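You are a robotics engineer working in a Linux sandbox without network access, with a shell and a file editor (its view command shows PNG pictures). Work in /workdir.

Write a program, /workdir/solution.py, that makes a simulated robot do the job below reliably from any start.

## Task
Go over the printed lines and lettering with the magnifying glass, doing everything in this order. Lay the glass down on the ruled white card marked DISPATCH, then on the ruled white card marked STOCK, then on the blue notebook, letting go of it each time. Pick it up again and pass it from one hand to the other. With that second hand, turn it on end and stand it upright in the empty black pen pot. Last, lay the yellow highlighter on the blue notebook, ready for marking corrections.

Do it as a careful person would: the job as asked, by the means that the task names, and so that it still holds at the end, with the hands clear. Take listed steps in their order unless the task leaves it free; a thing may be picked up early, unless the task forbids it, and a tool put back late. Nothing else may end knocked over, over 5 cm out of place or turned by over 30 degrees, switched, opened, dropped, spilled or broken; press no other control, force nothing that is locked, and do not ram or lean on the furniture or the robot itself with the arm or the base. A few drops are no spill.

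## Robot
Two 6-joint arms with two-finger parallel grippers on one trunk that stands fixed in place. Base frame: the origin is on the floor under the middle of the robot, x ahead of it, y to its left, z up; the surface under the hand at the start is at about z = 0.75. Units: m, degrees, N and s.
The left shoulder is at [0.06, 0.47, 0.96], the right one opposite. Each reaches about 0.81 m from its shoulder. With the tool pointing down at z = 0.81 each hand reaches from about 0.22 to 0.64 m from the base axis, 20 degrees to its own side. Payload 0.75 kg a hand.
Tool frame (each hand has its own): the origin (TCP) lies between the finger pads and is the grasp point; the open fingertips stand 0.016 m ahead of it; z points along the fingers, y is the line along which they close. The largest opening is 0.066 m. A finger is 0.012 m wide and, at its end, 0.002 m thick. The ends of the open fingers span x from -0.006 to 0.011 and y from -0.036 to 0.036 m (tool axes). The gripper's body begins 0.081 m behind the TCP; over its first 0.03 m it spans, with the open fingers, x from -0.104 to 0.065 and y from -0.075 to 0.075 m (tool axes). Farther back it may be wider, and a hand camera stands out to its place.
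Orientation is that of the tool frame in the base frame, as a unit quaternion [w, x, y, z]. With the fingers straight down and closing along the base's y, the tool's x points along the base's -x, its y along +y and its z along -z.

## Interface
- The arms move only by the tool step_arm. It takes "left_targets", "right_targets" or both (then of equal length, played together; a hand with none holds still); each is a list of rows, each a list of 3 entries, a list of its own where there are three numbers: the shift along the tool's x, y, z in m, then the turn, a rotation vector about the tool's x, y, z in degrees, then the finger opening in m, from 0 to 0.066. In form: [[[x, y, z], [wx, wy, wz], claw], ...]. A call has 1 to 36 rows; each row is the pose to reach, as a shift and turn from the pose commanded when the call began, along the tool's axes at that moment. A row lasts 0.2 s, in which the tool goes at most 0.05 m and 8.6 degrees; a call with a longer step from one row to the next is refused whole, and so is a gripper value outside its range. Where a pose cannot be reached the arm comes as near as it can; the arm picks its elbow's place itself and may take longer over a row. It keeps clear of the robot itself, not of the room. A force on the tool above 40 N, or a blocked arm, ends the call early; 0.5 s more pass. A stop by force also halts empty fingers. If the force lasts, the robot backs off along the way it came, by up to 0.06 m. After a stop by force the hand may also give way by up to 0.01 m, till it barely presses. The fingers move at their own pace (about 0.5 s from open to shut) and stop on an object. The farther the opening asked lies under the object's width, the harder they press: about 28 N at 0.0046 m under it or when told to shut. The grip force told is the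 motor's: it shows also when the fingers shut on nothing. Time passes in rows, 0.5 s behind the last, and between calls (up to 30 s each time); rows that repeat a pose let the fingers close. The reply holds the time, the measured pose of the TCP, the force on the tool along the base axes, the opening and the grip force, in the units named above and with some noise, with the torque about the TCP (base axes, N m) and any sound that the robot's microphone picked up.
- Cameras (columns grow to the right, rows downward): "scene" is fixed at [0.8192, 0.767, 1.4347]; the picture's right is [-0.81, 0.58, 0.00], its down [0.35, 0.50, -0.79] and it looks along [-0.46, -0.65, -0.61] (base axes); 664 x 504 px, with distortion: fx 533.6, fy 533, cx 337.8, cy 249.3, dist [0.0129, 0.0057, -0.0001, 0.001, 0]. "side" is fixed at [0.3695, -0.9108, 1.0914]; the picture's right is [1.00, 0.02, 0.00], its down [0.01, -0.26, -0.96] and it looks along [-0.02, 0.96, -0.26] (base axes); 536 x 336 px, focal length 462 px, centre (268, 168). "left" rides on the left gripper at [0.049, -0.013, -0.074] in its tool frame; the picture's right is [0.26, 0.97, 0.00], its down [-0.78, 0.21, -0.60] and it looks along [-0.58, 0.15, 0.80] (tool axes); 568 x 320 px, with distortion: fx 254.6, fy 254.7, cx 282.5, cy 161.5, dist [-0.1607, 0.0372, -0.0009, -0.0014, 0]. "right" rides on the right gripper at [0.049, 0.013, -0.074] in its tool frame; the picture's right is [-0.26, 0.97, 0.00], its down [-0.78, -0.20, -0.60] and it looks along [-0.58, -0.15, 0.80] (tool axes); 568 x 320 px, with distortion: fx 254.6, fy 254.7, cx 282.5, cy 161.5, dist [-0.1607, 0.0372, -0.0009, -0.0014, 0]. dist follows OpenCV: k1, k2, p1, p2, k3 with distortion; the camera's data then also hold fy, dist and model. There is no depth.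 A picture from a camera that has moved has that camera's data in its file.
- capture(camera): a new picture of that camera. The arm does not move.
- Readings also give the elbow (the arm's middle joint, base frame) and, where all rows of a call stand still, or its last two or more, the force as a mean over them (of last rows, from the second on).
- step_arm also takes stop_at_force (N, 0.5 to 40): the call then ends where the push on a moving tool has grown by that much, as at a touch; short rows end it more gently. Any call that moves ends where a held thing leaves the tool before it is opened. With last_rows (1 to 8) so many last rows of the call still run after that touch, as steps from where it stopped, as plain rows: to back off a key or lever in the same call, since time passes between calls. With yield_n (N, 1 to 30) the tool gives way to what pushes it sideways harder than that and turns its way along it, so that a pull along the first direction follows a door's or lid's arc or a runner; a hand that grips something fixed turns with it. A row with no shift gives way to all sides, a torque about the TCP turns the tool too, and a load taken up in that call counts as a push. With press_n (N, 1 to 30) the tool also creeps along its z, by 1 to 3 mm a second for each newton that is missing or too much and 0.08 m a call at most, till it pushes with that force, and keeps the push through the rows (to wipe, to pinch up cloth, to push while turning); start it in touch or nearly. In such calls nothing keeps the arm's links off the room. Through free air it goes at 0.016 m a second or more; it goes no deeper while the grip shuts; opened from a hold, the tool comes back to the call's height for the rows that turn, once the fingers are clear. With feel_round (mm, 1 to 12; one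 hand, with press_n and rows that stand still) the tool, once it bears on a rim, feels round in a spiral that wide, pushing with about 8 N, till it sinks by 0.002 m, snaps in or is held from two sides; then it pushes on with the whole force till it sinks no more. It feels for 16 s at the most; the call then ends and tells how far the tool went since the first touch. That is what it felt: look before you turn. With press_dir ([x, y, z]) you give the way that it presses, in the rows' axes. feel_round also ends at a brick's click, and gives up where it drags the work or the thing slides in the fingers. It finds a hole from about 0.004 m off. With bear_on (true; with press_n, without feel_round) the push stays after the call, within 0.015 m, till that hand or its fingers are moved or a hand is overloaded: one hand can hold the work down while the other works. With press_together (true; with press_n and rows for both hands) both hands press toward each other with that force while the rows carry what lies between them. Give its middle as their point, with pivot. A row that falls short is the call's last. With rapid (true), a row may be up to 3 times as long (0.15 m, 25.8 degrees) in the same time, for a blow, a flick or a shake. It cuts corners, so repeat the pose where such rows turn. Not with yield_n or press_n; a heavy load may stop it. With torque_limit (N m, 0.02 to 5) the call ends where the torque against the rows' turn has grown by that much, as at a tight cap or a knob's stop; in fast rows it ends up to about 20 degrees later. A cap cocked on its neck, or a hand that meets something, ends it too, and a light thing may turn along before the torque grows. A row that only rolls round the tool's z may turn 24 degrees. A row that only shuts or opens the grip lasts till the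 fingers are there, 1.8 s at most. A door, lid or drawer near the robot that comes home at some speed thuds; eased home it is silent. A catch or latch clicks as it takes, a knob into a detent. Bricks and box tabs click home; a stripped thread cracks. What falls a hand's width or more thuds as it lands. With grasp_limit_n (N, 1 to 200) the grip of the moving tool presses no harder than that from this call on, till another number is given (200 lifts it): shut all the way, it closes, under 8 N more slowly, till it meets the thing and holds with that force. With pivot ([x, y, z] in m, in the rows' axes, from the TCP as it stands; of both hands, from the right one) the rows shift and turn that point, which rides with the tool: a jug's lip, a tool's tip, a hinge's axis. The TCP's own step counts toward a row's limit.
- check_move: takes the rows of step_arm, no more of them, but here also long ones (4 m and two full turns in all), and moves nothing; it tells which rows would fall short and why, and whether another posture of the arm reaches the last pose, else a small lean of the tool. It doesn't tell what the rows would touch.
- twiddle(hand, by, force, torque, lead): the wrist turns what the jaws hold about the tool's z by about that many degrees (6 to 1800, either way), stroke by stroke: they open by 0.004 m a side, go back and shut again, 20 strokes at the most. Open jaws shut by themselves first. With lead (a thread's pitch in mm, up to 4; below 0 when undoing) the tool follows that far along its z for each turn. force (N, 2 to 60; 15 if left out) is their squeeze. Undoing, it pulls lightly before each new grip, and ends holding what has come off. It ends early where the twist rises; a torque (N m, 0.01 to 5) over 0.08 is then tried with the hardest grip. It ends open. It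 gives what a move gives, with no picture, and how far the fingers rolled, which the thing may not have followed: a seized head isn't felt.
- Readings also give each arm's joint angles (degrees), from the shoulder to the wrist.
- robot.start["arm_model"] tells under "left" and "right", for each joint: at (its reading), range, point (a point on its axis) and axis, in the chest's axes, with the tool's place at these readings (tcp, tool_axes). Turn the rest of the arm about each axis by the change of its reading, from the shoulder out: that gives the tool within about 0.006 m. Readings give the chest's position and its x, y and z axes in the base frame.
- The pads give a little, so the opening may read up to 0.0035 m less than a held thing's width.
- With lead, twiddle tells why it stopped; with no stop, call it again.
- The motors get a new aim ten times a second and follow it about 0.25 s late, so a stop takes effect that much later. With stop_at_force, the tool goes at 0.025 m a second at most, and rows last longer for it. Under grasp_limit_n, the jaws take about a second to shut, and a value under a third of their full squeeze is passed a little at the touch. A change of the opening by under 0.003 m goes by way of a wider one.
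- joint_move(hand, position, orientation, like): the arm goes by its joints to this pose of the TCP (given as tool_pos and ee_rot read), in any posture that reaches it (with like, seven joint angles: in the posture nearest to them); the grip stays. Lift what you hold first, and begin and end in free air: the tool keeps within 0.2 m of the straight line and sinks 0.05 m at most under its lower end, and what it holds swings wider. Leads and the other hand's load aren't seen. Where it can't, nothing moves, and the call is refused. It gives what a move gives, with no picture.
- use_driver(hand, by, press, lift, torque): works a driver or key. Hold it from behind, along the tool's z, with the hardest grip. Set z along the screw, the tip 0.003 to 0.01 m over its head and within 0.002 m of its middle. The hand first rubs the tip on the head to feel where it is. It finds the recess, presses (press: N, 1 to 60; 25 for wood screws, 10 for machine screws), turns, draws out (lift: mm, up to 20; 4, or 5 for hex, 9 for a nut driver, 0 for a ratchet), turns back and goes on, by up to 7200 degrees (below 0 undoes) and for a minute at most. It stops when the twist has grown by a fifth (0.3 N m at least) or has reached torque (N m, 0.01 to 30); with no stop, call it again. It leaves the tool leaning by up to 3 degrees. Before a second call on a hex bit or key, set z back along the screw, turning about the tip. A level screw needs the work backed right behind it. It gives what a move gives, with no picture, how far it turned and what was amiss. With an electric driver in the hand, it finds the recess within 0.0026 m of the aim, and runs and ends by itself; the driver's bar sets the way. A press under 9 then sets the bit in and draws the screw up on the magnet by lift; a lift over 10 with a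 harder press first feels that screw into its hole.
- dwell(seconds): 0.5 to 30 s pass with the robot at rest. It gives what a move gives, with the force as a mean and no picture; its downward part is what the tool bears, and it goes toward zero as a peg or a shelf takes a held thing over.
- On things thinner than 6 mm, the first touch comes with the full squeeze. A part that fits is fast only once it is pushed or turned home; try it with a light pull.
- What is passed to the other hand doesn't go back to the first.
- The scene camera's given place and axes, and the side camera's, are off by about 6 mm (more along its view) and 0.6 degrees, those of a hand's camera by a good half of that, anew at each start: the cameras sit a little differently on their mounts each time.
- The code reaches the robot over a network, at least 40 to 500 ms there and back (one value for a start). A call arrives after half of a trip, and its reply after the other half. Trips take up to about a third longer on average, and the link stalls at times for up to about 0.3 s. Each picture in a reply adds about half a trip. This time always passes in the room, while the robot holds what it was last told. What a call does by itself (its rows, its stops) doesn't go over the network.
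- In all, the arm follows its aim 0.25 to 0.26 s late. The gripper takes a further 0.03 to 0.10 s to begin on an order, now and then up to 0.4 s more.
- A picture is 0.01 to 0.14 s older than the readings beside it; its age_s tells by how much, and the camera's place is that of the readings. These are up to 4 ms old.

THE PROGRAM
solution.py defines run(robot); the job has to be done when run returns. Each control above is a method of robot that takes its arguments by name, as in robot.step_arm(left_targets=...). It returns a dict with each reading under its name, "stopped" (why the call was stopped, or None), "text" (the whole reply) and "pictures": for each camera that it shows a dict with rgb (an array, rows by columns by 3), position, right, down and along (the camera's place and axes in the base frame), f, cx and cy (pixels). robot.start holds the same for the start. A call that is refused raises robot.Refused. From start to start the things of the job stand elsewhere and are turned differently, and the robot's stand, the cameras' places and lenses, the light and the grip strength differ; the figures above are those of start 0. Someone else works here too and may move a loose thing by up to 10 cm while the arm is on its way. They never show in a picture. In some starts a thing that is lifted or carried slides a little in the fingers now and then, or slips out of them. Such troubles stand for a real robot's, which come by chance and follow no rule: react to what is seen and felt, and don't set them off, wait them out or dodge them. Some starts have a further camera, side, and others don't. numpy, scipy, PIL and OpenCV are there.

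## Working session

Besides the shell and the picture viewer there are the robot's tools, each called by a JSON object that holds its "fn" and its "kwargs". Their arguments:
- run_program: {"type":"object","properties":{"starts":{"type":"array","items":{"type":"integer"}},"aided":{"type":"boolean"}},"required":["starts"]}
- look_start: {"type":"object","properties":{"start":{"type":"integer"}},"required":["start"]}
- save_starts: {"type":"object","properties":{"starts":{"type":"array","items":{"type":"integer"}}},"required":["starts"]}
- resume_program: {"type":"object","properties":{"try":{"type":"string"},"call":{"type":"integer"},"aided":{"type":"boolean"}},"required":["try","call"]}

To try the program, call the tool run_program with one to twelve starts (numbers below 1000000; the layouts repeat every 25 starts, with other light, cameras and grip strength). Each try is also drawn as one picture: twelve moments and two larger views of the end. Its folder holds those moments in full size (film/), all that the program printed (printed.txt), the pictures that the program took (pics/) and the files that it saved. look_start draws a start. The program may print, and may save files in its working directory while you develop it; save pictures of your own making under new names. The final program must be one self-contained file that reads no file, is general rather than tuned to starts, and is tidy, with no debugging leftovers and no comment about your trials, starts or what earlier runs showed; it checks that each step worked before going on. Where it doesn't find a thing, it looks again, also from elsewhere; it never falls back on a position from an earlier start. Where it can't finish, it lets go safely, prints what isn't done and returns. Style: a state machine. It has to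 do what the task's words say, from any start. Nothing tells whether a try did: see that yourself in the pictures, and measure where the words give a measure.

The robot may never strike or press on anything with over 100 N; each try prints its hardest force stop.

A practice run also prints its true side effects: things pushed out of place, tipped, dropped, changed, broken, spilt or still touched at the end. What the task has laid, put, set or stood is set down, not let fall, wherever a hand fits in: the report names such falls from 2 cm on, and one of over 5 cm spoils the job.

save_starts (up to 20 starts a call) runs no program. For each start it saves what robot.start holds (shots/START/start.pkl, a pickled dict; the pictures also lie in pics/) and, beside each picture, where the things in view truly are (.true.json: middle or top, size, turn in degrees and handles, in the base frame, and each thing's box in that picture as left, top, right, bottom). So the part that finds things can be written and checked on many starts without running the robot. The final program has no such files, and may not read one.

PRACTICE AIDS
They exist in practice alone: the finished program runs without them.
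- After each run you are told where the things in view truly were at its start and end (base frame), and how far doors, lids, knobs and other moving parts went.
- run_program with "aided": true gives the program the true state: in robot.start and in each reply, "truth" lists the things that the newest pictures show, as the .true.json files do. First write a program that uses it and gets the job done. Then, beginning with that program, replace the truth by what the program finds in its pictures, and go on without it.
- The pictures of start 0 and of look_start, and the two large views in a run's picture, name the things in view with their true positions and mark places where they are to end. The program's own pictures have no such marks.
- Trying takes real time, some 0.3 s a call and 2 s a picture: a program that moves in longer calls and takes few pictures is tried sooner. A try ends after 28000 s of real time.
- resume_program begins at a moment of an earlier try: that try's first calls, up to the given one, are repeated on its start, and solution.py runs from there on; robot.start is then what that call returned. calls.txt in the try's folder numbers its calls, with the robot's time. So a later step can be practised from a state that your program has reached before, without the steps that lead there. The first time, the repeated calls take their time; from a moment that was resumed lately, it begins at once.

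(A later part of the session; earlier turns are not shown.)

```bash
cd /workdir; ls; ls runs | tail -20; cat solution.py; cat dev/faults.py; wc -l parts/*.py
```

```text
dev
parts
pics
runs
shots
solution.py
start0
view
024_start127
024_start128
024_start129
025_start130
025_start131
025_start133
025_start136
026_start130
026_start137
026_start138
026_start139
026_start141
026_start142
027_start0
027_start1
027_start2
027_start4
027_start5
027_start6
027_start8
import sys; sys.path.insert(0,'/workdir/dev')
import faults as F
def run(robot): F.go(robot,{0:F.mislay(2,F.edge(0,0.115)),1:F.mislay(0,F.scale),2:F.after_pass,4:F.over_pot,5:F.fail('aim',3),6:F.fail('aim',3,F.Lost,1),8:F.beside_pot})
import json,glob,pickle
import wrap
from wrap import *
def layout(robot):
    L=pickle.load(open('/workdir/dev/layouts.pkl','rb')); T={t['name']:t['centre'] for t in robot.start['truth'] if 'centre' in t}
    return min(L,key=lambda k:np.mean([np.linalg.norm(np.subtract(T[n],L[k][n])) for n in T if n in L[k] and n in TN.values()]))
def once(job,name,cond,act,times=1):
    f=getattr(job,name); n=[0]
    def g():
        if n[0]<times and cond(): n[0]+=1; log('FAULT in',name); r=act(); 
        return f()
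    setattr(job,name,g)
def slip(arm):
    arm.play([arm.command]*3,[0.035]*3); arm.play([arm.command]*4,[0.0]*4); arm.check()
def mislay(done,where,name='glass'):
    def patch(job,spy):
        def act():
            arm=job.arms[job.grip.side]; f=where(job,spy,job.desk.frame(name))
            job.hover(arm,f@inverse(arm.load.frame)); arm.lower(f@inverse(arm.load.frame)); 
            arm.load=arm.load; slip(arm)
        once(job,'lay',lambda:job.done==done,act)
    return patch
def edge(dx,dy):
    def where(job,spy,f):
        b=job.desk.frame('notebook'); y=b[:3,0]*np.sign(b[1,0]); x=b[:3,1]*np.sign(b[0,1])
        p=b[:3,3]+dy*y+dx*x; return pose(f[:3,:3],(p[0],p[1],f[2,3]+0.004))
    return where
def scale(job,spy,f):
    c=spy.truth['letter scale']['centre']; return pose(f[:3,:3],(c[0]-0.02,c[1]+0.03,0.75+0.035))
def after_pass(job,spy):
    def act():
        a=job.left; job.take_turn('left'); a.reach(raised(shifted(a.tool,(0,0.12,0)),-0.05)); slip(a)
    once(job,'turn_on_end',lambda:True,act)
def over_pot(job,spy): once(job,'stand',lambda:True,lambda:slip(job.left))
def beside_pot(job,spy):
    def act():
        a=job.left; a.reach(shifted(a.tool,(-0.09,-0.04,0))); a.reach(raised(a.tool,-0.06)); slip(a)
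    once(job,'stand',lambda:True,act)
def fail(name,done,exc=Setback,times=99):
    def patch(job,spy):
        def act(): raise exc('injected')
        once(job,name,lambda:job.done==done,act,times)
    return patch
def go(robot,table): wrap.go(robot,patch=table.get(layout(robot)))
  172 parts/10_base.py
  259 parts/20_view.py
  160 parts/30_calib.py
  184 parts/40_arm.py
  129 parts/45_shape.py
  215 parts/50_desk.py
  310 parts/60_plan.py
  446 parts/70_job.py
 1875 total
```

```bash
cd /workdir; cat parts/10_base.py parts/40_arm.py parts/45_shape.py
```

```text
"""Go over two cards and a notebook with a magnifying glass, stand it in the pen pot, lay out the highlighter.

The arms' readings are some degrees off, so the program first calibrates both arms and the scene camera on the
cards and the notebook, whose sizes it knows.  The job itself is a state machine (class Job): every state looks
before it moves, looks again afterwards, and names the state that is to follow.
"""
import itertools
import math
from collections import namedtuple

import cv2
import numpy as np
from scipy.spatial.transform import Rotation

TABLE = 0.75
DESK = (0.14, 0.86, -0.52, 0.62)        # x and y range in which things are looked for
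SHELF_FRONT, SHELF_TOP = 0.21, 0.89     # the robot's own stand
FULL_OPENING = 0.066
FINGERTIP = 0.016                       # how far the fingertips stand ahead of the TCP
FINGER_EDGES = (-0.006, 0.011)          # and how far they span along the tool's x

CARD_SIZE = (0.127, 0.076)
BOOK_SIZE, BOOK_HEIGHT = (0.210, 0.148), 0.0125
POT_RADIUS, POT_HEIGHT, POT_FLOOR = 0.04, 0.098, 0.004
MARKER_LENGTH, MARKER_RADIUS = 0.122, 0.0085

# The glass's frame: origin in its middle, x from the handle to the lens, z along the lens's normal.
GLASS_HALF, GLASS_HEIGHT = 0.095, 0.009
RING_AT, RING_RADIUS = 0.0535, 0.0415


# ---------------------------------------------------------------------------------------------------- geometry

def pose(rotation=None, position=(0, 0, 0)):
    result = np.eye(4)
    if rotation is not None:
        result[:3, :3] = rotation
    result[:3, 3] = position
    return result


def inverse(frame):
    return pose(frame[:3, :3].T, -frame[:3, :3].T @ frame[:3, 3])


def squared(frame):
    """The frame with its axes made exactly square to each other."""
    u, _, vt = np.linalg.svd(frame[:3, :3])
    return pose(u @ vt, frame[:3, 3])


def apply(frame, points):
    return np.asarray(points, float) @ frame[:3, :3].T + frame[:3, 3]


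def shifted(frame, shift):
    return pose(frame[:3, :3], frame[:3, 3] + shift)


def raised(frame, height):
    return shifted(frame, (0, 0, height))


def backed(frame, distance):
    """The tool drawn back along its own axis."""
    return shifted(frame, -distance * frame[:3, 2])


def turn(vector):
    return cv2.Rodrigues(np.array(vector, float))[0]


def turn_vector(rotation):
    return Rotation.from_matrix(rotation).as_rotvec()


def turn_y(angle):
    c, s = math.cos(angle), math.sin(angle)
    return np.array([[c, 0, s], [0, 1, 0], [-s, 0, c]])


def turn_z(angle):
    c, s = math.cos(angle), math.sin(angle)
    return np.array([[c, -s, 0], [s, c, 0], [0, 0, 1]])


def pointing(heading, lean=0.0):
    """Tool orientation with the fingers down and leaning toward the heading, which the hand camera faces."""
    return turn_z(heading) @ turn_y(math.pi - lean)


def lying(x, y, yaw, z):
    return pose(turn_z(yaw), (x, y, z))


def yaw_of(frame):
    return math.atan2(frame[1, 0], frame[0, 0])


def wrapped(angle, period=2 * math.pi):
    return (angle + period / 2) % period - period / 2


def apart(a, b):
    """Level distance between two frames."""
    return math.hypot(a[0, 3] - b[0, 3], a[1, 3] - b[1, 3])


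def unit(vectors):
    return vectors / (np.linalg.norm(vectors, axis=-1, keepdims=True) + 1e-12)


def grid(*axes):
    return np.array(list(itertools.product(*axes)), float)


JOINTS = [0, 1, 3, 4, 5, 6]             # the third of the seven joint readings is a dummy


class Kinematics:
    """Waist, shoulder, elbow and a spherical wrist, measured off the arm model."""

    def __init__(self, start, side):
        model = start["arm_model"][side]
        chest = np.array(start["chest position"])
        points = np.array(model["point"]) + chest
        at = np.radians(model["at"])
        self.limits = np.radians(model["range"])[JOINTS]
        self.sense = math.copysign(1, model["axis"][0][2])
        self.shoulder = points[1]
        rise = turn_z(self.sense * at[0]).T @ (points[3] - points[1])
        self.upper = np.linalg.norm(rise)
        self.crook = math.atan2(rise[0], rise[2]) - at[1]
        self.fore = np.linalg.norm(points[5] - points[3])
        self.hand = np.linalg.norm(model["tcp"] + chest - points[5])

    def chain(self, q):
        """Elbow, wrist and tool frame."""
        waist = turn_z(self.sense * q[0])
        elbow = self.shoulder + self.upper * (waist @ turn_y(q[1] + self.crook))[:, 2]
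        forearm = waist @ turn_y(q[1] + q[2])
        wrist = elbow + self.fore * forearm[:, 2]
        tool = forearm @ turn_z(self.sense * q[3]) @ turn_y(q[4]) @ turn_z(self.sense * q[5])
        return elbow, wrist, pose(tool, wrist + self.hand * tool[:, 2])

    def forward(self, q):
        return self.chain(q)[2]

    def solve(self, tool, bend=1):
        """Joint angles with the wrist bent down (1) or up (-1), and the reach left over (below 0: it falls short)."""
        to_wrist = tool[:3, 3] - self.hand * tool[:3, 2] - self.shoulder
        span = math.sqrt(to_wrist @ to_wrist)
        a, b = self.upper, self.fore
        spare = a + b - 0.006 - span
        span = min(max(span, 0.1), a + b - 0.006)
        waist = math.atan2(to_wrist[1], to_wrist[0])
        upper = (math.atan2(math.hypot(to_wrist[0], to_wrist[1]), to_wrist[2])
                 - math.acos((a * a + span * span - b * b) / (2 * a * span)))
        fore = upper + math.pi - math.acos((a * a + b * b - span * span) / (2 * a * b))
        m = (turn_z(waist) @ turn_y(fore)).T @ tool[:3, :3]
        q = np.array([self.sense * waist, upper - self.crook, fore - upper + self.crook,
                      self.sense * math.atan2(bend * m[1, 2], bend * m[0, 2]),
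                      bend * math.acos(min(1.0, max(-1.0, m[2, 2]))),
                      self.sense * math.atan2(bend * m[2, 1], -bend * m[2, 0])])
        return q, spare

    def margin(self, q):
        """Angle to the nearest joint limit."""
        return min((q - self.limits[:, 0]).min(), (self.limits[:, 1] - q).min())

    def bearing(self, point):
        return math.atan2(point[1] - self.shoulder[1], point[0] - self.shoulder[0])


# ---------------------------------------------------------------------------------------------------- arms

class Setback(Exception):
    """A step did not work; the job goes on by way of its recovery state."""


class Lost(Setback):
    """A thing is not to be seen where it should be."""


class Dropped(Setback):
    def __init__(self, name, side, frame):
        super().__init__(f"the {name} slipped out of the {side} hand")
        self.name, self.frame = name, frame


Load = namedtuple("Load", "name frame")     # what a hand holds, and its frame in the tool's
LIFTING_LAG = np.radians((0, 2.4, 1.1, 0, 0, 0))    # how far the joints stay behind while they lift the arm


class Arm:
    """One arm, moved in true poses: the calibrated offsets and the lag of the soft joints are allowed for."""

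    def __init__(self, robot, side, calibration):
        self.robot, self.side, self.calibration = robot, side, calibration
        self.kin = Kinematics(robot.start, side)
        self.note(robot.start)
        self.command = self.measured
        self.in_step = False                # whether self.command is known to be what the robot was told
        self.claw = FULL_OPENING
        self.load = None

    def note(self, reply):
        w, x, y, z = reply[self.side + "_ee_rot"]
        self.measured = pose(Rotation.from_quat((x, y, z, w)).as_matrix(), reply[self.side + "_tool_pos"])
        self.reading = np.radians(reply[self.side + "_joint angles"])[JOINTS]
        self.opening = reply[self.side + "_grip_width"]
        self.support = reply[self.side + "_contact_force"][2]

    @property
    def joints(self):
        return self.reading + self.calibration.offsets(self.side)

    @property
    def tool(self):
        return self.kin.forward(self.joints) @ inverse(self.kin.forward(self.reading)) @ self.measured

    @property
    def bend(self):
        return 1 if self.reading[4] >= 0 else -1

    def posture(self, tool, bend=1):
        """The joint readings at which the tool truly has that pose, and the reach left over."""
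        q, spare = self.kin.solve(tool, bend)
        return q - self.calibration.offsets(self.side), spare

    def play(self, poses, openings):
        """One call of commanded poses; returns why the tool did not get there, or None."""
        lag = self.command[:3, 3] - self.measured[:3, 3]
        steps = [inverse(self.command) @ frame for frame in poses]
        rows = [[step[:3, 3].tolist(), np.degrees(turn_vector(step[:3, :3])).tolist(), float(opening)]
                for step, opening in zip(steps, np.clip(openings, 0, FULL_OPENING))]
        reply = self.robot.step_arm(**{self.side + "_targets": rows})
        self.note(reply)
        self.command = squared(poses[-1])
        distance, angle = gap(self.command, self.measured)
        failure = reply["stopped"] or ("it fell short" if distance > 0.07 or angle > 0.22 else None)
        if failure:
            self.command, self.in_step = shifted(self.measured, lag), False
        return failure

    def send(self, poses):
        """Play a path, and check that the tool got there and still holds its load."""
        for first in range(0, len(poses), 20):
            self.check(self.play(poses[first:first + 20], [self.claw] * 20))

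    def check(self, failure=None):
        if self.load and self.opening < 0.003:
            load, self.load = self.load, None
            raise Dropped(load.name, self.side, self.tool @ load.frame)
        if failure:
            raise Setback(f"the {self.side} arm did not get there: {failure}")

    def jump(self, tool, q):
        """Go to an absolute pose by the joints, in the posture nearest to q; returns whether the robot found a way."""
        x, y, z, w = Rotation.from_matrix(tool[:3, :3]).as_quat()
        try:
            reply = self.robot.joint_move(hand=self.side, position=tool[:3, 3].tolist(), orientation=[w, x, y, z],
                                          like=np.degrees(np.insert(q, 2, 0)).tolist())
        except self.robot.Refused:
            return False
        self.note(reply)
        self.command, self.in_step = (self.measured, False) if reply["stopped"] else (tool, True)
        self.check(reply["stopped"])
        return True

    def swing(self, goal):
        """Go to a posture along a straight line in the joints, leading those that lift the arm by their friction."""
        if not self.in_step:
            self.jump(self.measured, self.reading)
        lead = np.where(np.abs(goal - self.reading) < 0.02, 0.5, goal < self.reading) * LIFTING_LAG
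        line = np.linspace(self.reading, goal, 25)[1:] - lead
        if np.abs(line[:, 4]).min() < 0.15 and self.jump(self.kin.forward(line[-1]), line[-1]):
            return                      # rows are only the second choice where the wrist is straight
        pace = (0.026, 0.10) if self.load else (0.04, 0.125)
        self.send(paced([self.command] + [self.kin.forward(q) for q in line], *pace))

    def reach(self, target, pace=0.015):
        """Go straight to a true pose near by, commanding as far beyond it as the tool now lags."""
        nominal = self.kin.forward(self.posture(target, self.bend)[0])
        goal = pose(self.command[:3, :3] @ self.measured[:3, :3].T @ nominal[:3, :3],
                    nominal[:3, 3] + self.command[:3, 3] - self.measured[:3, 3])
        self.send(paced([self.command, goal], pace, 0.07))

    def settle(self, target, tolerance=0.002):
        for _ in range(4):
            distance, angle = gap(self.tool, target)
            if distance < tolerance and angle < 0.02:
                break
            self.reach(target)

    def back_off(self, distance):
        self.reach(within_reach(self.kin, backed(self.tool, distance), self.bend))

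    def rise(self, z):
        """Straight up; the shoulder's slack is taken up first, or the wrist would start alone and drag the fingers."""
        if self.in_step and self.tool[2, 3] < z - 0.008:
            self.send([self.kin.forward(self.reading - LIFTING_LAG * (0, 1, 0.5, 0, 0, 0))])
        for _ in range(2):
            tool = self.tool
            if tool[2, 3] < z - 0.008:
                self.reach(within_reach(self.kin, raised(tool, z - tool[2, 3]), self.bend))

    def lower(self, target):
        """Come down on a pose in short steps; returns how far above it the tool came to rest.

        A touch shows as a tool that stays while the upward force grows beyond what friction gives in free air.
        """
        friction = 6.0
        for _ in range(24):
            above = self.tool[2, 3] - target[2, 3]
            if above < 0.001:
                break
            step = min(0.016, above - 0.005) if above > 0.009 else above
            self.reach(raised(target, above - step), 0.006)
            sunk = above - (self.tool[2, 3] - target[2, 3])
            if sunk > 0.8 * step and step > 0.004:
                friction = min(max(friction, self.support), friction + 2)
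            elif self.support > friction + 4.5:
                self.send([raised(self.command, np.clip(self.measured[2, 3] - self.command[2, 3] + 0.002, 0.003, 0.01))])
                break
        return self.tool[2, 3] - target[2, 3]

    def set_claw(self, opening, rows=3):
        """Move the fingers evenly, with the tool at rest."""
        self.claw = opening
        if self.play([self.command] * (rows + 1), [*np.linspace(self.opening, opening, rows + 1)[1:], opening]):
            self.play([self.command] * 3, [opening] * 3)


def gap(a, b):
    """Distance and angle between two poses."""
    return np.linalg.norm(a[:3, 3] - b[:3, 3]), np.linalg.norm(turn_vector(a[:3, :3].T @ b[:3, :3]))


def paced(poses, distance, angle):
    """Evenly spaced poses along a path, no farther from each other than that distance and angle."""
    lengths = [max(d / distance, a / angle, 1e-6) for d, a in map(gap, poses, poses[1:])]
    marks = np.r_[0, np.cumsum(lengths)]
    result = []
    for at in np.interp(np.linspace(0, marks[-1], math.ceil(marks[-1]) + 1)[1:], marks, np.arange(len(marks))):
        index = min(int(at), len(poses) - 2)
        step = inverse(poses[index]) @ poses[index + 1]
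        result.append(poses[index] @ pose(turn((at - index) * turn_vector(step[:3, :3])), (at - index) * step[:3, 3]))
    return result


def within_reach(kin, tool, bend):
    """The pose, drawn in toward the shoulder if the arm would have to stretch fully."""
    spare = kin.solve(tool, bend)[1]
    inward = unit((kin.shoulder - tool[:3, 3]) * (1, 1, 0))
    return shifted(tool, 1.2 * max(0.008 - spare, 0) * inward)


# ---------------------------------------------------------------------------------------------------- shapes

# A cut through a tube: its two half axes and a roundness from 0 (a box) to 1 (an ellipse).  With outward, only the
# outline on that side counts; with face, it shows only to a camera on that side.
Section = namedtuple("Section", "middle tangent wide high roundness outward face", defaults=(1.0, (0, 0, 0), (0, 0, 0)))


def hoop(centre, radius, wide, high, roundness, count=32, face=(0, 0, 0)):
    angles = (np.arange(count) + 0.5) * 2 * math.pi / count
    return [Section(centre + radius * out, np.cross((0, 0, 1), out), wide * out, (0, 0, high), roundness, face=face)
            for out in np.c_[np.cos(angles), np.sin(angles), 0 * angles]]


def rod(xs, wides, highs):
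    return [Section((x, 0, 0), (1, 0, 0), (0, wide, 0), (0, 0, high)) for x, wide, high in zip(xs, wides, highs)]


def rod_end(x, depth, high, ys):
    return [Section((x - depth, y, 0), (0, 1, 0), (depth, 0, 0), (0, 0, high), outward=(depth, 0, 0)) for y in ys]


def nudged(frame, nudges, pivot):
    """The frame shifted along and turned about its own axes, by each row of nudges."""
    steps = np.tile(np.eye(4), (len(nudges), 1, 1))
    steps[:, :3, :3] = Rotation.from_rotvec(nudges[:, 3:]).as_matrix()
    steps[:, :3, 3] = nudges[:, :3] + pivot - steps[:, :3, :3] @ pivot
    return frame @ steps


Fit = namedtuple("Fit", "frame evidence quality seen")


class Shape:
    """A thing made of tubes, which is found by how well the edges in pictures follow its outline."""

    def __init__(self, sections):
        self.middle, self.tangent, self.wide, self.high, self.roundness, self.outward, self.face = (
            np.array(column, np.float32) for column in zip(*sections))

    def outline(self, view, frames):
        """Pixels of both outlines of each section, their direction as a doubled angle, and which of them count."""
        local = (inverse(view.frame) @ frames).astype(np.float32)
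        turned = local[:, :3, :3].transpose(0, 2, 1)
        sight = self.middle + (turned @ local[:, :3, 3:])[:, None, :, 0]
        normal = np.cross(self.tangent, sight)
        shares = unit(np.dstack([(normal * self.wide).sum(2), (normal * self.high).sum(2)]))
        shares = np.sign(shares) * np.abs(shares) ** self.roundness[:, None]
        bulge = shares[..., :1] * self.wide + shares[..., 1:] * self.high
        points = np.hstack([sight + bulge, sight - bulge]) @ turned
        x, y, _ = np.moveaxis(normal @ turned, 2, 0)
        direction = np.dstack([x * x - y * y, 2 * x * y]) / (x * x + y * y + 1e-12)[..., None]
        side, shows = (bulge * self.outward).sum(2), (sight * self.face).sum(2) <= 0
        pixels = view.distort(np.clip(points[..., :2] / np.maximum(points[..., 2:], 1e-3), -3, 3))
        return pixels, np.hstack([direction, direction]), np.hstack([shows & (side >= 0), shows & (side <= 0)])

    def match(self, views, frames, tolerance, steep=-1.0):
        """For each frame, the summed agreement with the pictures' edges, and the number of outline points in view.

        A camera counts only where the sine of its elevation is above steep.
        """
        agreement, seen = np.zeros((2, len(frames)))
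        for view in views:
            sight = frames[:, :3, 3] - view.eye
            depth = sight @ view.frame[:3, 2]
            middle = view.pixels(frames[:, :3, 3]) - view.lens[:2, 2]
            reach = view.lens[:2, 2] + 0.1 * view.lens[0, 0] / np.maximum(depth, 0.02)[:, None]
            inside = np.flatnonzero((depth > 0) & (np.abs(middle) < reach).all(1) & (-unit(sight)[:, 2] >= steep))
            for chunk in np.array_split(inside, len(inside) // 1000 + 1) if len(inside) else ():
                pixels, direction, counts = self.outline(view, frames[chunk])
                grain = view.sample(view.grain(tolerance * view.lens[0, 0] / np.median(depth[inside])), pixels)
                agreement[chunk] += ((grain[..., :2] * direction).sum(2) * counts).sum(1)
                seen[chunk] += (grain[..., 2] * counts).sum(1)
        return agreement, seen

    def rank(self, views, frames, tolerance, steep=-1.0):
        agreement, seen = self.match(views, frames, tolerance, steep)
        return agreement - 0.05 * seen

    def judge(self, views, frame):
        agreement, seen = (value[0] for value in self.match(views, frame[None], 0.0006))
        return Fit(frame, agreement - 0.1 * seen, agreement / (seen + 10), seen)

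    def refine(self, views, frame, spreads, pivot=(0, 0, 0)):
        """The best fit near a frame; spreads tells how far it may be off along and about each of its own axes."""
        spreads, pivot = np.array(spreads, float), np.array(pivot, float)
        scales = np.array([1, 1, 1, 0.04, 0.08, 0.08]) * spreads
        random = np.random.default_rng(0)
        best, scatter = np.zeros(6), np.eye(6)
        for count in (900, 400, 300, 200, 200, 200, 200):
            tolerance = np.clip(0.4 * np.sqrt(np.diag(scatter) @ scales ** 2 / 3), 0.0006, 0.004)
            tries = np.vstack([best, random.multivariate_normal(best, scatter, count).clip(-2.5, 2.5) * (spreads > 0)])
            scores = self.rank(views, nudged(frame, tries * spreads, pivot), tolerance)
            order = np.argsort(0.15 * (tries ** 2).sum(1) - scores)[:16]
            best = tries[order[:4]].mean(0)
            scatter = np.cov(tries[order].T) + 0.12 * scatter
        return self.judge(views, nudged(frame, (best * spreads)[None], pivot)[0])


def ring_wall(at):
    return hoop((at, 0, 0), RING_RADIUS - 0.0023, 0.0022, 0.0062, 0.4, 26)


def glass_parts():
    faces = [section for side in (1, -1)
             for section in hoop((RING_AT, 0, side * 0.0062), RING_RADIUS - 0.0025, 0.0018, 0.0001, 0.3, 22, (0, 0, side))]
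    xs = np.linspace(-0.082, 0.008, 20)
    wides = np.interp(xs, (-0.083, -0.065, -0.045, -0.02, 0.0), (0.0115, 0.0124, 0.0115, 0.0088, 0.0078))
    handle = rod(xs, wides, np.interp(xs, (-0.06, 0), (0.0083, 0.0064)))
    return ring_wall(RING_AT) + faces, handle + rod_end(-GLASS_HALF, -0.011, 0.008, (-0.002, 0.002))


def marker_parts():
    xs = np.linspace(-0.45, 0.45, 20) * MARKER_LENGTH
    ends = [section for side in (1, -1)
            for section in rod_end(side * MARKER_LENGTH / 2, side * 0.002, 0.007, np.linspace(-0.004, 0.004, 5))]
    return (rod(xs, [MARKER_RADIUS] * len(xs), [MARKER_RADIUS] * len(xs)) + ends,)


def pot_parts():
    return (hoop((0, 0, POT_HEIGHT - 0.0035), POT_RADIUS - 0.001, 0.0015, 0.0033, 0.6),
            hoop((0, 0, 0.005), POT_RADIUS - 0.001, 0.001, 0.005, 0.4))


SECTIONS = {"glass": glass_parts(), "marker": marker_parts(), "pot": pot_parts()}
PARTS = {name: [Shape(part) for part in parts] for name, parts in SECTIONS.items()}
SHAPES = {name: Shape(sum(parts, [])) for name, parts in SECTIONS.items()}
RING = Shape(ring_wall(0.0))
```

```bash
cd /workdir; cat parts/70_job.py
```

```text
# ---------------------------------------------------------------------------------------------------- the job

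Step = namedtuple("Step", "thing target words")
STEPS = (Step("glass", "dispatch", "laying the magnifying glass on the DISPATCH card"),
         Step("glass", "stock", "laying the magnifying glass on the STOCK card"),
         Step("glass", "notebook", "laying the magnifying glass on the notebook"),
         Step("glass", "pot", "passing the magnifying glass to the other hand and standing it in the pen pot"),
         Step("marker", "notebook", "laying the highlighter on the notebook"))

# Hand poses for a look round, and for an arm that waits: x, y, z, heading, lean.
ROUNDS = {"left": ((0.37, 0.36, 1.02, -10, -10), (0.39, 0.38, 0.99, -85, -10), (0.53, 0.27, 0.98, -150, -5),
                   (0.43, 0.12, 0.98, -100, -15), (0.32, 0.20, 0.96, -30, 5), (0.41, 0.12, 0.98, 55, -10)),
          "right": ((0.36, -0.06, 0.99, 70, -5), (0.40, -0.32, 0.99, 95, -10), (0.52, -0.22, 0.98, 160, -10),
                    (0.31, -0.22, 0.97, 20, -15), (0.40, -0.08, 0.97, -90, -15))}
PARKED = {"left": (0.36, 0.52, 1.04, 0, 0), "right": (0.33, -0.42, 1.04, 0, 0)}
GRIP_WIDTHS = {"glass": (0.0105, 0.0225), "marker": (0.011, 0.021), "ring": (0.005, 0.02)}
ON_TARGET = {"dispatch": 0.028, "stock": 0.028, "notebook": 0.04}       # from the target's middle
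SLIDES = np.linspace(-0.02, 0.02, 11)   # how far the glass may have slid between the pads
MOST_SETBACKS = 9                       # in one step


def hand_pose(x, y, z, heading, lean):
    return pose(pointing(math.radians(heading), math.radians(lean)), (x, y, z))


class Job:
    """The state machine.  Each state is a method that returns the next state, or None at the end."""

    def __init__(self, robot):
        self.robot = robot
        self.calibration = Calibration()
        self.arms = {side: Arm(robot, side, self.calibration) for side in ("left", "right")}
        self.left, self.right = self.arms.values()
        self.desk = Desk(robot, self.arms, self.calibration)
        self.planner = Planner(self.arms, self.desk)
        self.done = 0                   # how many of the steps
        self.passed = False             # whether the glass has changed hands
        self.surveys = 0
        self.setbacks = [0] * (len(STEPS) + 1)
        self.trouble = None             # the latest setback
        self.doubted = None             # where the hand's camera last failed to confirm a thing
        self.outlooks = []              # from where the right hand has watched the pot
        self.grip = self.stops = self.plan = self.overview = None

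    def run(self):
        state = self.survey
        while state:
            try:
                state = state()
            except (Setback, self.robot.Refused) as trouble:
                print(f"Setback: {trouble}")
                self.trouble = trouble
                self.setbacks[self.done] += 1
                if isinstance(trouble, Dropped):
                    self.desk.frames[trouble.name] = self.desk.laid(trouble.name, *trouble.frame[:2, 3], yaw_of(trouble.frame))
                state = self.recover if self.setbacks[self.done] <= MOST_SETBACKS else self.give_up

    @property
    def step(self):
        return STEPS[self.done]

    @property
    def last_grips(self):
        """The grips with which the thing is to be picked up after its last stop."""
        return [] if self.step.thing == "marker" else standing_grips() if self.passed else passing_grips()

    @property
    def going_on(self):
        """The state that comes next, going by what the hands hold."""
        if self.done == len(STEPS):
            return self.finish
        if not (self.left.load or self.right.load):
            return self.locate
        return self.carry if self.stops else self.turn_on_end if self.passed else self.present

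    # Moves and looks that the states share.

    def travel(self, arm, goal):
        for q in self.planner.route(arm, goal):
            arm.swing(q)

    def park(self, arm):
        goal = arm.posture(hand_pose(*PARKED[arm.side]))[0]
        if np.abs(goal - arm.reading).max() > 0.15:
            self.travel(arm, goal)

    def take_turn(self, side):
        """The arm that is to work, with the other one out of its way."""
        self.park(self.left if side == "right" else self.right)
        return self.arms[side]

    def hover(self, arm, tool, bend=1):
        self.travel(arm, arm.posture(raised(tool, HOVER), bend)[0])

    def come_astride(self, arm, name, tool):
        """Lower the open fingers round a thing; returns how far above their aim they are.

        A finger that lands on a neighbour slides off it, and edges the thing away to make room for itself.
        """
        aside = 0.012 * self.planner.free_side(name, tool)
        if apart(arm.tool, tool) > 0.02:
            arm.reach(raised(tool, HOVER - 0.015))
        above = arm.lower(tool)
        for _ in range(3):
            if aside.any() and 0.006 < above < 0.025:
                tool = shifted(tool, aside)
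                arm.reach(raised(tool, above + 0.001), 0.004)
                above = arm.lower(tool)
        return above

    @staticmethod
    def close_on(arm, name):
        arm.set_claw(0.0, 5)
        if not GRIP_WIDTHS[name][0] < arm.opening < GRIP_WIDTHS[name][1]:
            raise Setback(f"the {arm.side} hand closed to {arm.opening:.3f} m, which is not the {name}")

    @staticmethod
    def let_go(arm, opening=GRIP_OPENING):
        arm.load = None
        arm.set_claw(arm.opening + 0.006, 2)
        arm.set_claw(opening, 4)

    def glance(self):
        """A picture of the whole desk, which also keeps track of the pot."""
        view = self.desk.look("scene")
        self.desk.find("pot", [view], 0.13)
        return view

    def view_point(self, point, distance=0.27, unlike=()):
        """A picture of a point from whichever empty hand gets the better look."""
        options = {side: self.planner.vantage(arm, point, distance, unlike) for side, arm in self.arms.items()
                   if not arm.load}
        busy = min(options, key=lambda side: np.linalg.norm(self.arms[side].tool[:3, 3] - point))
        side = min(options, key=lambda side: options[side][0] + (side != busy))
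        if options[side][0] >= OUT_OF_THE_QUESTION:
            return self.desk.look("scene")
        self.travel(self.take_turn(side), options[side][1])
        return self.desk.look(side)

    def sight(self, name, landmark=None):
        """Look at a thing, and at the landmark under it, from other sides and farther off until they are seen."""
        if self.desk.frame(name) is None:
            raise Lost(f"the {name} has not been found yet")
        views, eyes = [], []
        for distance in (0.27, 0.31, 0.35):
            views.append(self.view_point(self.desk.frame(name)[:3, 3], distance, eyes))
            eyes.append(views[-1].eye)
            if len(eyes) > 1:
                views.append(self.glance())
            frame = self.desk.find(name, views)
            if frame is not None and (landmark is None or any(landmark in view.landmarks for view in views)):
                return frame
        raise Lost(f"the {name if frame is None else landmark} is not to be seen")

    def look_round(self, arm):
        """Pictures from all round one side of the desk; each survey takes them from somewhat other places."""
        twist, height = 25 * (0, 1, -1)[self.surveys % 3], 0.03 * (self.surveys % 2)
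        for x, y, z, heading, lean in ROUNDS[arm.side]:
            tools = [hand_pose(x, y, z + height + lift, heading + twist, lean) for lift in (0, 0.04, 0.08)]
            tools = [tool for tool in tools if self.planner.strain(arm, tool) < 6]
            if tools:
                self.travel(arm, arm.posture(tools[0])[0])
                yield self.desk.look(arm.side)

    def read_cards(self, views):
        """Go and look closely at the white rectangles that could not be read, until both cards are known."""
        unread = sorted((sighting for view in views for sighting in view.unread), key=lambda item: -item[0])
        closer = []
        for _, frame in unread:
            cards = [self.desk.frame(name) for name in ("dispatch", "stock") if name in self.calibration.known]
            if len(cards) == 2 or len(closer) == 6:
                break
            eyes = [view.eye for place, view in closer if apart(place, frame) < 0.05]
            if len(eyes) < 2 and all(apart(card, frame) > 0.05 for card in cards):
                closer.append((frame, self.view_point(frame[:3, 3], 0.27, eyes)))
        return [view for _, view in closer]

    def watch_pot(self):
        """Find the pot with all cameras; returns the pictures that show it from the side."""
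        views = [self.desk.look(camera, landmarks=False) for camera in ("left", "right", "scene")]
        if self.desk.find("pot", views, 0.15) is None:
            raise Lost("the pot is not to be seen")
        return views[1:]

    def take_outlook(self):
        """Put the right hand where it sees the pot and what is above it, each time in a new place."""
        point = self.desk.frame("pot")[:3, 3] + (0, 0, 0.12)
        self.travel(self.right, self.planner.outlook(self.right, point, self.outlooks))
        self.outlooks.append(self.right.tool[:3, 3])

    # The states.

    def survey(self):
        """Look round with every camera that is free, which calibrates them, and find the things."""
        views = [self.desk.look("scene")]
        for side in ("right", "left"):
            if not self.arms[side].load:
                views += self.look_round(self.take_turn(side))
        views.append(self.desk.look("scene"))
        self.surveys += 1
        for view in views:
            self.calibration.place(view)
        self.desk.find("pot", views)
        views += self.read_cards(views)
        for name in ("glass", "marker"):
            if all(arm.load is None or arm.load.name != name for arm in self.arms.values()):
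                self.desk.find(name, views)
        missing = [name for name in (*Calibration.SIZES, "pot") if self.desk.frame(name) is None]
        if missing:
            raise Lost("not found: " + ", ".join(missing))
        if not (self.left.load or self.right.load):
            self.desk.map_clutter(views)
        return self.going_on

    def locate(self):
        self.sight(self.step.thing)
        return self.choose_grip

    def choose_grip(self):
        """Plan for the whole way ahead; if no grip leads to the next stop, go by way of a free spot on the desk."""
        name = self.step.thing
        stops = [step.target for step in STEPS[self.done:] if step.thing == name and step.target != "pot"]
        sides = ("left",) if self.passed and name == "glass" else ("left", "right")
        for self.stops in (stops, ["desk"] + stops):
            self.grip = self.planner.grip(name, self.desk.frame(name), self.stops, self.last_grips, sides)
            if self.grip:
                return self.grasp
        raise Setback(f"no hand can get a grip on the {name}")

    def grasp(self):
        name, arm = self.step.thing, self.take_turn(self.grip.side)
        arm.set_claw(GRIP_OPENING, 1)
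        planned = self.desk.frame(name)
        self.travel(arm, arm.posture(self.planner.approach(arm, planned @ self.grip.tool))[0])
        frame = self.desk.find(name, [self.desk.look(arm.side)], 0.13)
        if frame is None or not alike(frame, planned):
            if self.doubted is None or not alike(self.doubted, planned):
                self.doubted = planned
                raise Setback(f"the {name} is no longer seen where it was")
            frame = self.desk.frames[name] = planned
        above = self.come_astride(arm, name, frame @ self.grip.tool)
        if above > 0.025:
            raise Setback("the fingers came down on something")
        self.close_on(arm, name)
        held = inverse(arm.tool) @ raised(frame, max(above - TIP_CLEARANCE, 0))
        held[1, 3] = 0.0
        arm.load = Load(name, held)
        arm.rise(arm.tool[2, 3] + HOVER)
        for landmark, size in Calibration.SIZES.items():
            if covers(self.desk.frame(landmark), size, frame[:3, 3]):
                self.calibration.loosen(landmark)
        return self.going_on

    def carry(self):
        arm, target = self.take_turn(self.grip.side), self.stops[0]
        name, grip = arm.load.name, self.grip._replace(tool=inverse(arm.load.frame))
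        expected = {key: self.desk.frame(key) for key in (target, "pot") if key != "desk"}
        frame = self.planner.placement(grip, self.planner.worth(name, self.stops, self.last_grips), arm.reading)[1]
        if frame is None:
            if target == "desk":
                raise Setback(f"the {arm.side} hand finds no place for the {name}")
            self.stops = ["desk"] + self.stops
            return self.carry
        self.hover(arm, frame @ grip.tool)
        self.desk.look(arm.side)
        self.glance()
        moved = [key for key, place in expected.items() if apart(place, self.desk.frame(key)) > 0.012]
        if moved:
            raise Setback(f"the {moved[0]} has been moved")
        self.desk.frames[name] = frame
        return self.lay

    def lay(self):
        arm = self.arms[self.grip.side]
        frame = self.desk.frame(arm.load.name)
        tool = frame @ inverse(arm.load.frame)
        self.planner.tried.append(frame)
        self.calibration.loosen(self.stops[0])
        if arm.lower(tool) > 0.012:
            raise Setback(f"the {arm.load.name} met something on the way down")
        self.let_go(arm)
        arm.rise(tool[2, 3] + HOVER)
        return self.check_laid

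    def check_laid(self):
        name, target = self.step.thing, self.stops[0]
        if target == "desk":
            return self.locate
        if apart(self.sight(name, target), self.desk.frame(target)) > ON_TARGET[target]:
            raise Setback(f"the {name} does not lie in the middle of the {target}")
        self.done += 1
        self.planner.tried.clear()
        return self.choose_grip if name == "glass" else self.finish

    def present(self):
        """The right hand holds the glass out level, and the left comes to look at its ring."""
        self.take_turn("right")
        self.plan = self.planner.passing(self.right.load.frame)
        if self.plan is None:
            self.stops = ["desk"]
            raise Setback("with this grip the glass can't be passed and stood in the pot")
        tool = self.plan.glass @ inverse(self.right.load.frame)
        self.travel(self.right, self.right.posture(tool)[0])
        self.right.settle(tool, 0.006)
        self.overview = self.desk.look("scene", landmarks=False)
        self.left.set_claw(FULL_OPENING, 1)
        self.travel(self.left, self.left.posture(self.plan.glass @ self.plan.taker @ STAND_OFF, -1)[0])
        return self.take

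    def take(self):
        """The left hand takes the ring between its fingers; only then the right lets go of the handle."""
        left, right = self.left, self.right
        for _ in range(3):
            views = [self.desk.look(side, landmarks=False) for side in self.arms]
            glass = self.desk.find_held(right, views + [self.overview])
            if glass is None:
                raise Setback("the glass is not to be seen in the right hand")
            if gap(glass, self.plan.glass)[1] < 0.17:
                break
            right.settle(self.plan.glass @ inverse(right.load.frame), 0.006)
            self.overview = self.desk.look("scene", landmarks=False)
        else:
            self.stops = ["desk"]
            raise Setback("the glass keeps drooping")
        left.settle(backed(glass @ self.plan.taker, 0.048), 0.005)
        left.settle(glass @ self.plan.taker, 0.002)
        self.close_on(left, "ring")
        self.let_go(right)
        left.load, self.passed = Load("glass", inverse(self.plan.taker)), True
        right.back_off(0.06)
        return self.turn_on_end

    def turn_on_end(self):
        arm = self.take_turn("left")
        self.glance()
        self.plan = self.planner.standing(arm.load.frame, arm.reading)
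        if self.plan.cost >= OUT_OF_THE_QUESTION:
            raise Lost("the pot is out of reach")
        tool = within_reach(arm.kin, raised(self.plan.glass, OVER_POT + 0.02) @ inverse(arm.load.frame), self.plan.bend)
        self.travel(arm, arm.posture(tool, self.plan.bend)[0])
        self.take_outlook()
        return self.aim

    def aim(self):
        """Bring the end of the handle over the pot, going by pictures that show both."""
        arm = self.left
        for _ in range(4):
            before = self.desk.frame("pot")
            views = self.watch_pot()
            shift = self.desk.frame("pot")[:3, 3] - before[:3, 3]
            self.plan = self.plan._replace(glass=shifted(self.plan.glass, shift))
            if np.linalg.norm(shift) > 0.025:
                raise Setback("the pot has been moved")
            glass = self.desk.find_held(arm, views, SLIDES)
            if glass is None or glass[:3, 0] @ self.plan.glass[:3, 0] < math.cos(0.17):
                raise Setback("the glass does not hang as it should")
            miss = apply(self.plan.glass, (-GLASS_HALF, 0, 0)) - apply(glass, (-GLASS_HALF, 0, 0))
            if np.linalg.norm(miss[:2]) < 0.006:
                self.plan = self.plan._replace(glass=shifted(glass, miss))
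                return self.stand
            arm.settle(shifted(arm.tool, miss + (0, 0, OVER_POT)), 0.003)
        raise Setback("the handle does not come to rest over the pot")

    def stand(self):
        """Lower the handle into the pot, see that it is inside, set it on the floor and let go."""
        arm = self.left
        tool = self.plan.glass @ inverse(arm.load.frame)
        if arm.lower(raised(tool, 0.035)) > 0.01:
            raise Setback("the glass met the pot's rim")
        self.desk.find_held(arm, self.watch_pot())
        tip, pot = arm.tool @ arm.load.frame @ pose(position=(-GLASS_HALF, 0, 0)), self.desk.frame("pot")
        if apart(tip, pot) > POT_RADIUS - 0.008:
            raise Setback("the handle is not inside the pot")
        drop = tip[2, 3] - pot[2, 3] - POT_FLOOR
        if arm.lower(raised(arm.tool, -drop - 0.01)) > 0.03:
            raise Setback("the glass did not reach the pot's floor")
        self.let_go(arm, FULL_OPENING)
        self.desk.glass_in_pot = True
        arm.back_off(0.07)
        arm.rise(self.desk.table + 0.27)
        return self.check_stood

    def check_stood(self):
        self.park(self.left)
        for _ in range(3):
            if self.desk.find_in_pot(self.watch_pot()) is not None:
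                self.done += 1
                return self.locate
            self.take_outlook()
        self.desk.glass_in_pot = False
        self.desk.frames["glass"] = self.desk.laid("glass", *self.desk.frame("pot")[:2, 3], 0.0)
        raise Setback("the glass does not stand in the pot")

    def recover(self):
        """Get both hands clear of whatever they touch, and go on from where things are."""
        for arm in self.arms.values():
            arm.set_claw(arm.claw if arm.load else max(arm.claw, GRIP_OPENING))
            arm.check()
            if not arm.load and apart(arm.tool, hand_pose(*PARKED[arm.side])) > 0.05:
                arm.back_off(0.06)
            in_pot = arm.load and self.passed and self.step.thing == "glass" and not self.stops
            arm.rise(self.desk.table + (0.31 if in_pot else 0.09))
        if isinstance(self.trouble, Dropped) and self.passed and self.done < 4:
            self.desk.glass_in_pot = apart(self.trouble.frame, self.desk.frame("pot")) < 2 * POT_RADIUS
        if self.desk.glass_in_pot and self.done < 4:
            return self.check_stood
        return self.survey if isinstance(self.trouble, Lost) else self.going_on

    def finish(self):
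        """Draw both hands back, and see that the highlighter has stayed on the notebook."""
        for arm in self.arms.values():
            self.park(arm)
        marker = self.desk.find("marker", [self.desk.look("scene")], 0.13)
        if marker is not None and not covers(self.desk.frame("notebook"), BOOK_SIZE, marker[:3, 3]):
            self.done -= 1
            raise Setback("the highlighter is no longer on the notebook")
        print("The job is done.")

    def give_up(self):
        """Set down what is held, draw the hands back and say what is left undone."""
        for arm in self.arms.values():
            try:
                if arm.load:
                    self.set_down(arm)
                arm.rise(self.desk.table + 0.1)
                self.park(arm)
            except (Setback, self.robot.Refused) as trouble:
                print(f"Setback: {trouble}")
        for step in STEPS[self.done:]:
            print(f"Not done: {step.words}.")

    def set_down(self, arm):
        tool, bend = self.planner.resting(arm) or (None, 1)
        if tool is None:
            tool = raised(arm.tool, self.desk.table + FINGERTIP - arm.tool[2, 3])
        else:
            self.hover(arm, tool, bend)
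        arm.lower(tool)
        self.let_go(arm)
        arm.back_off(0.06)


def run(robot):
    Job(robot).run()
```

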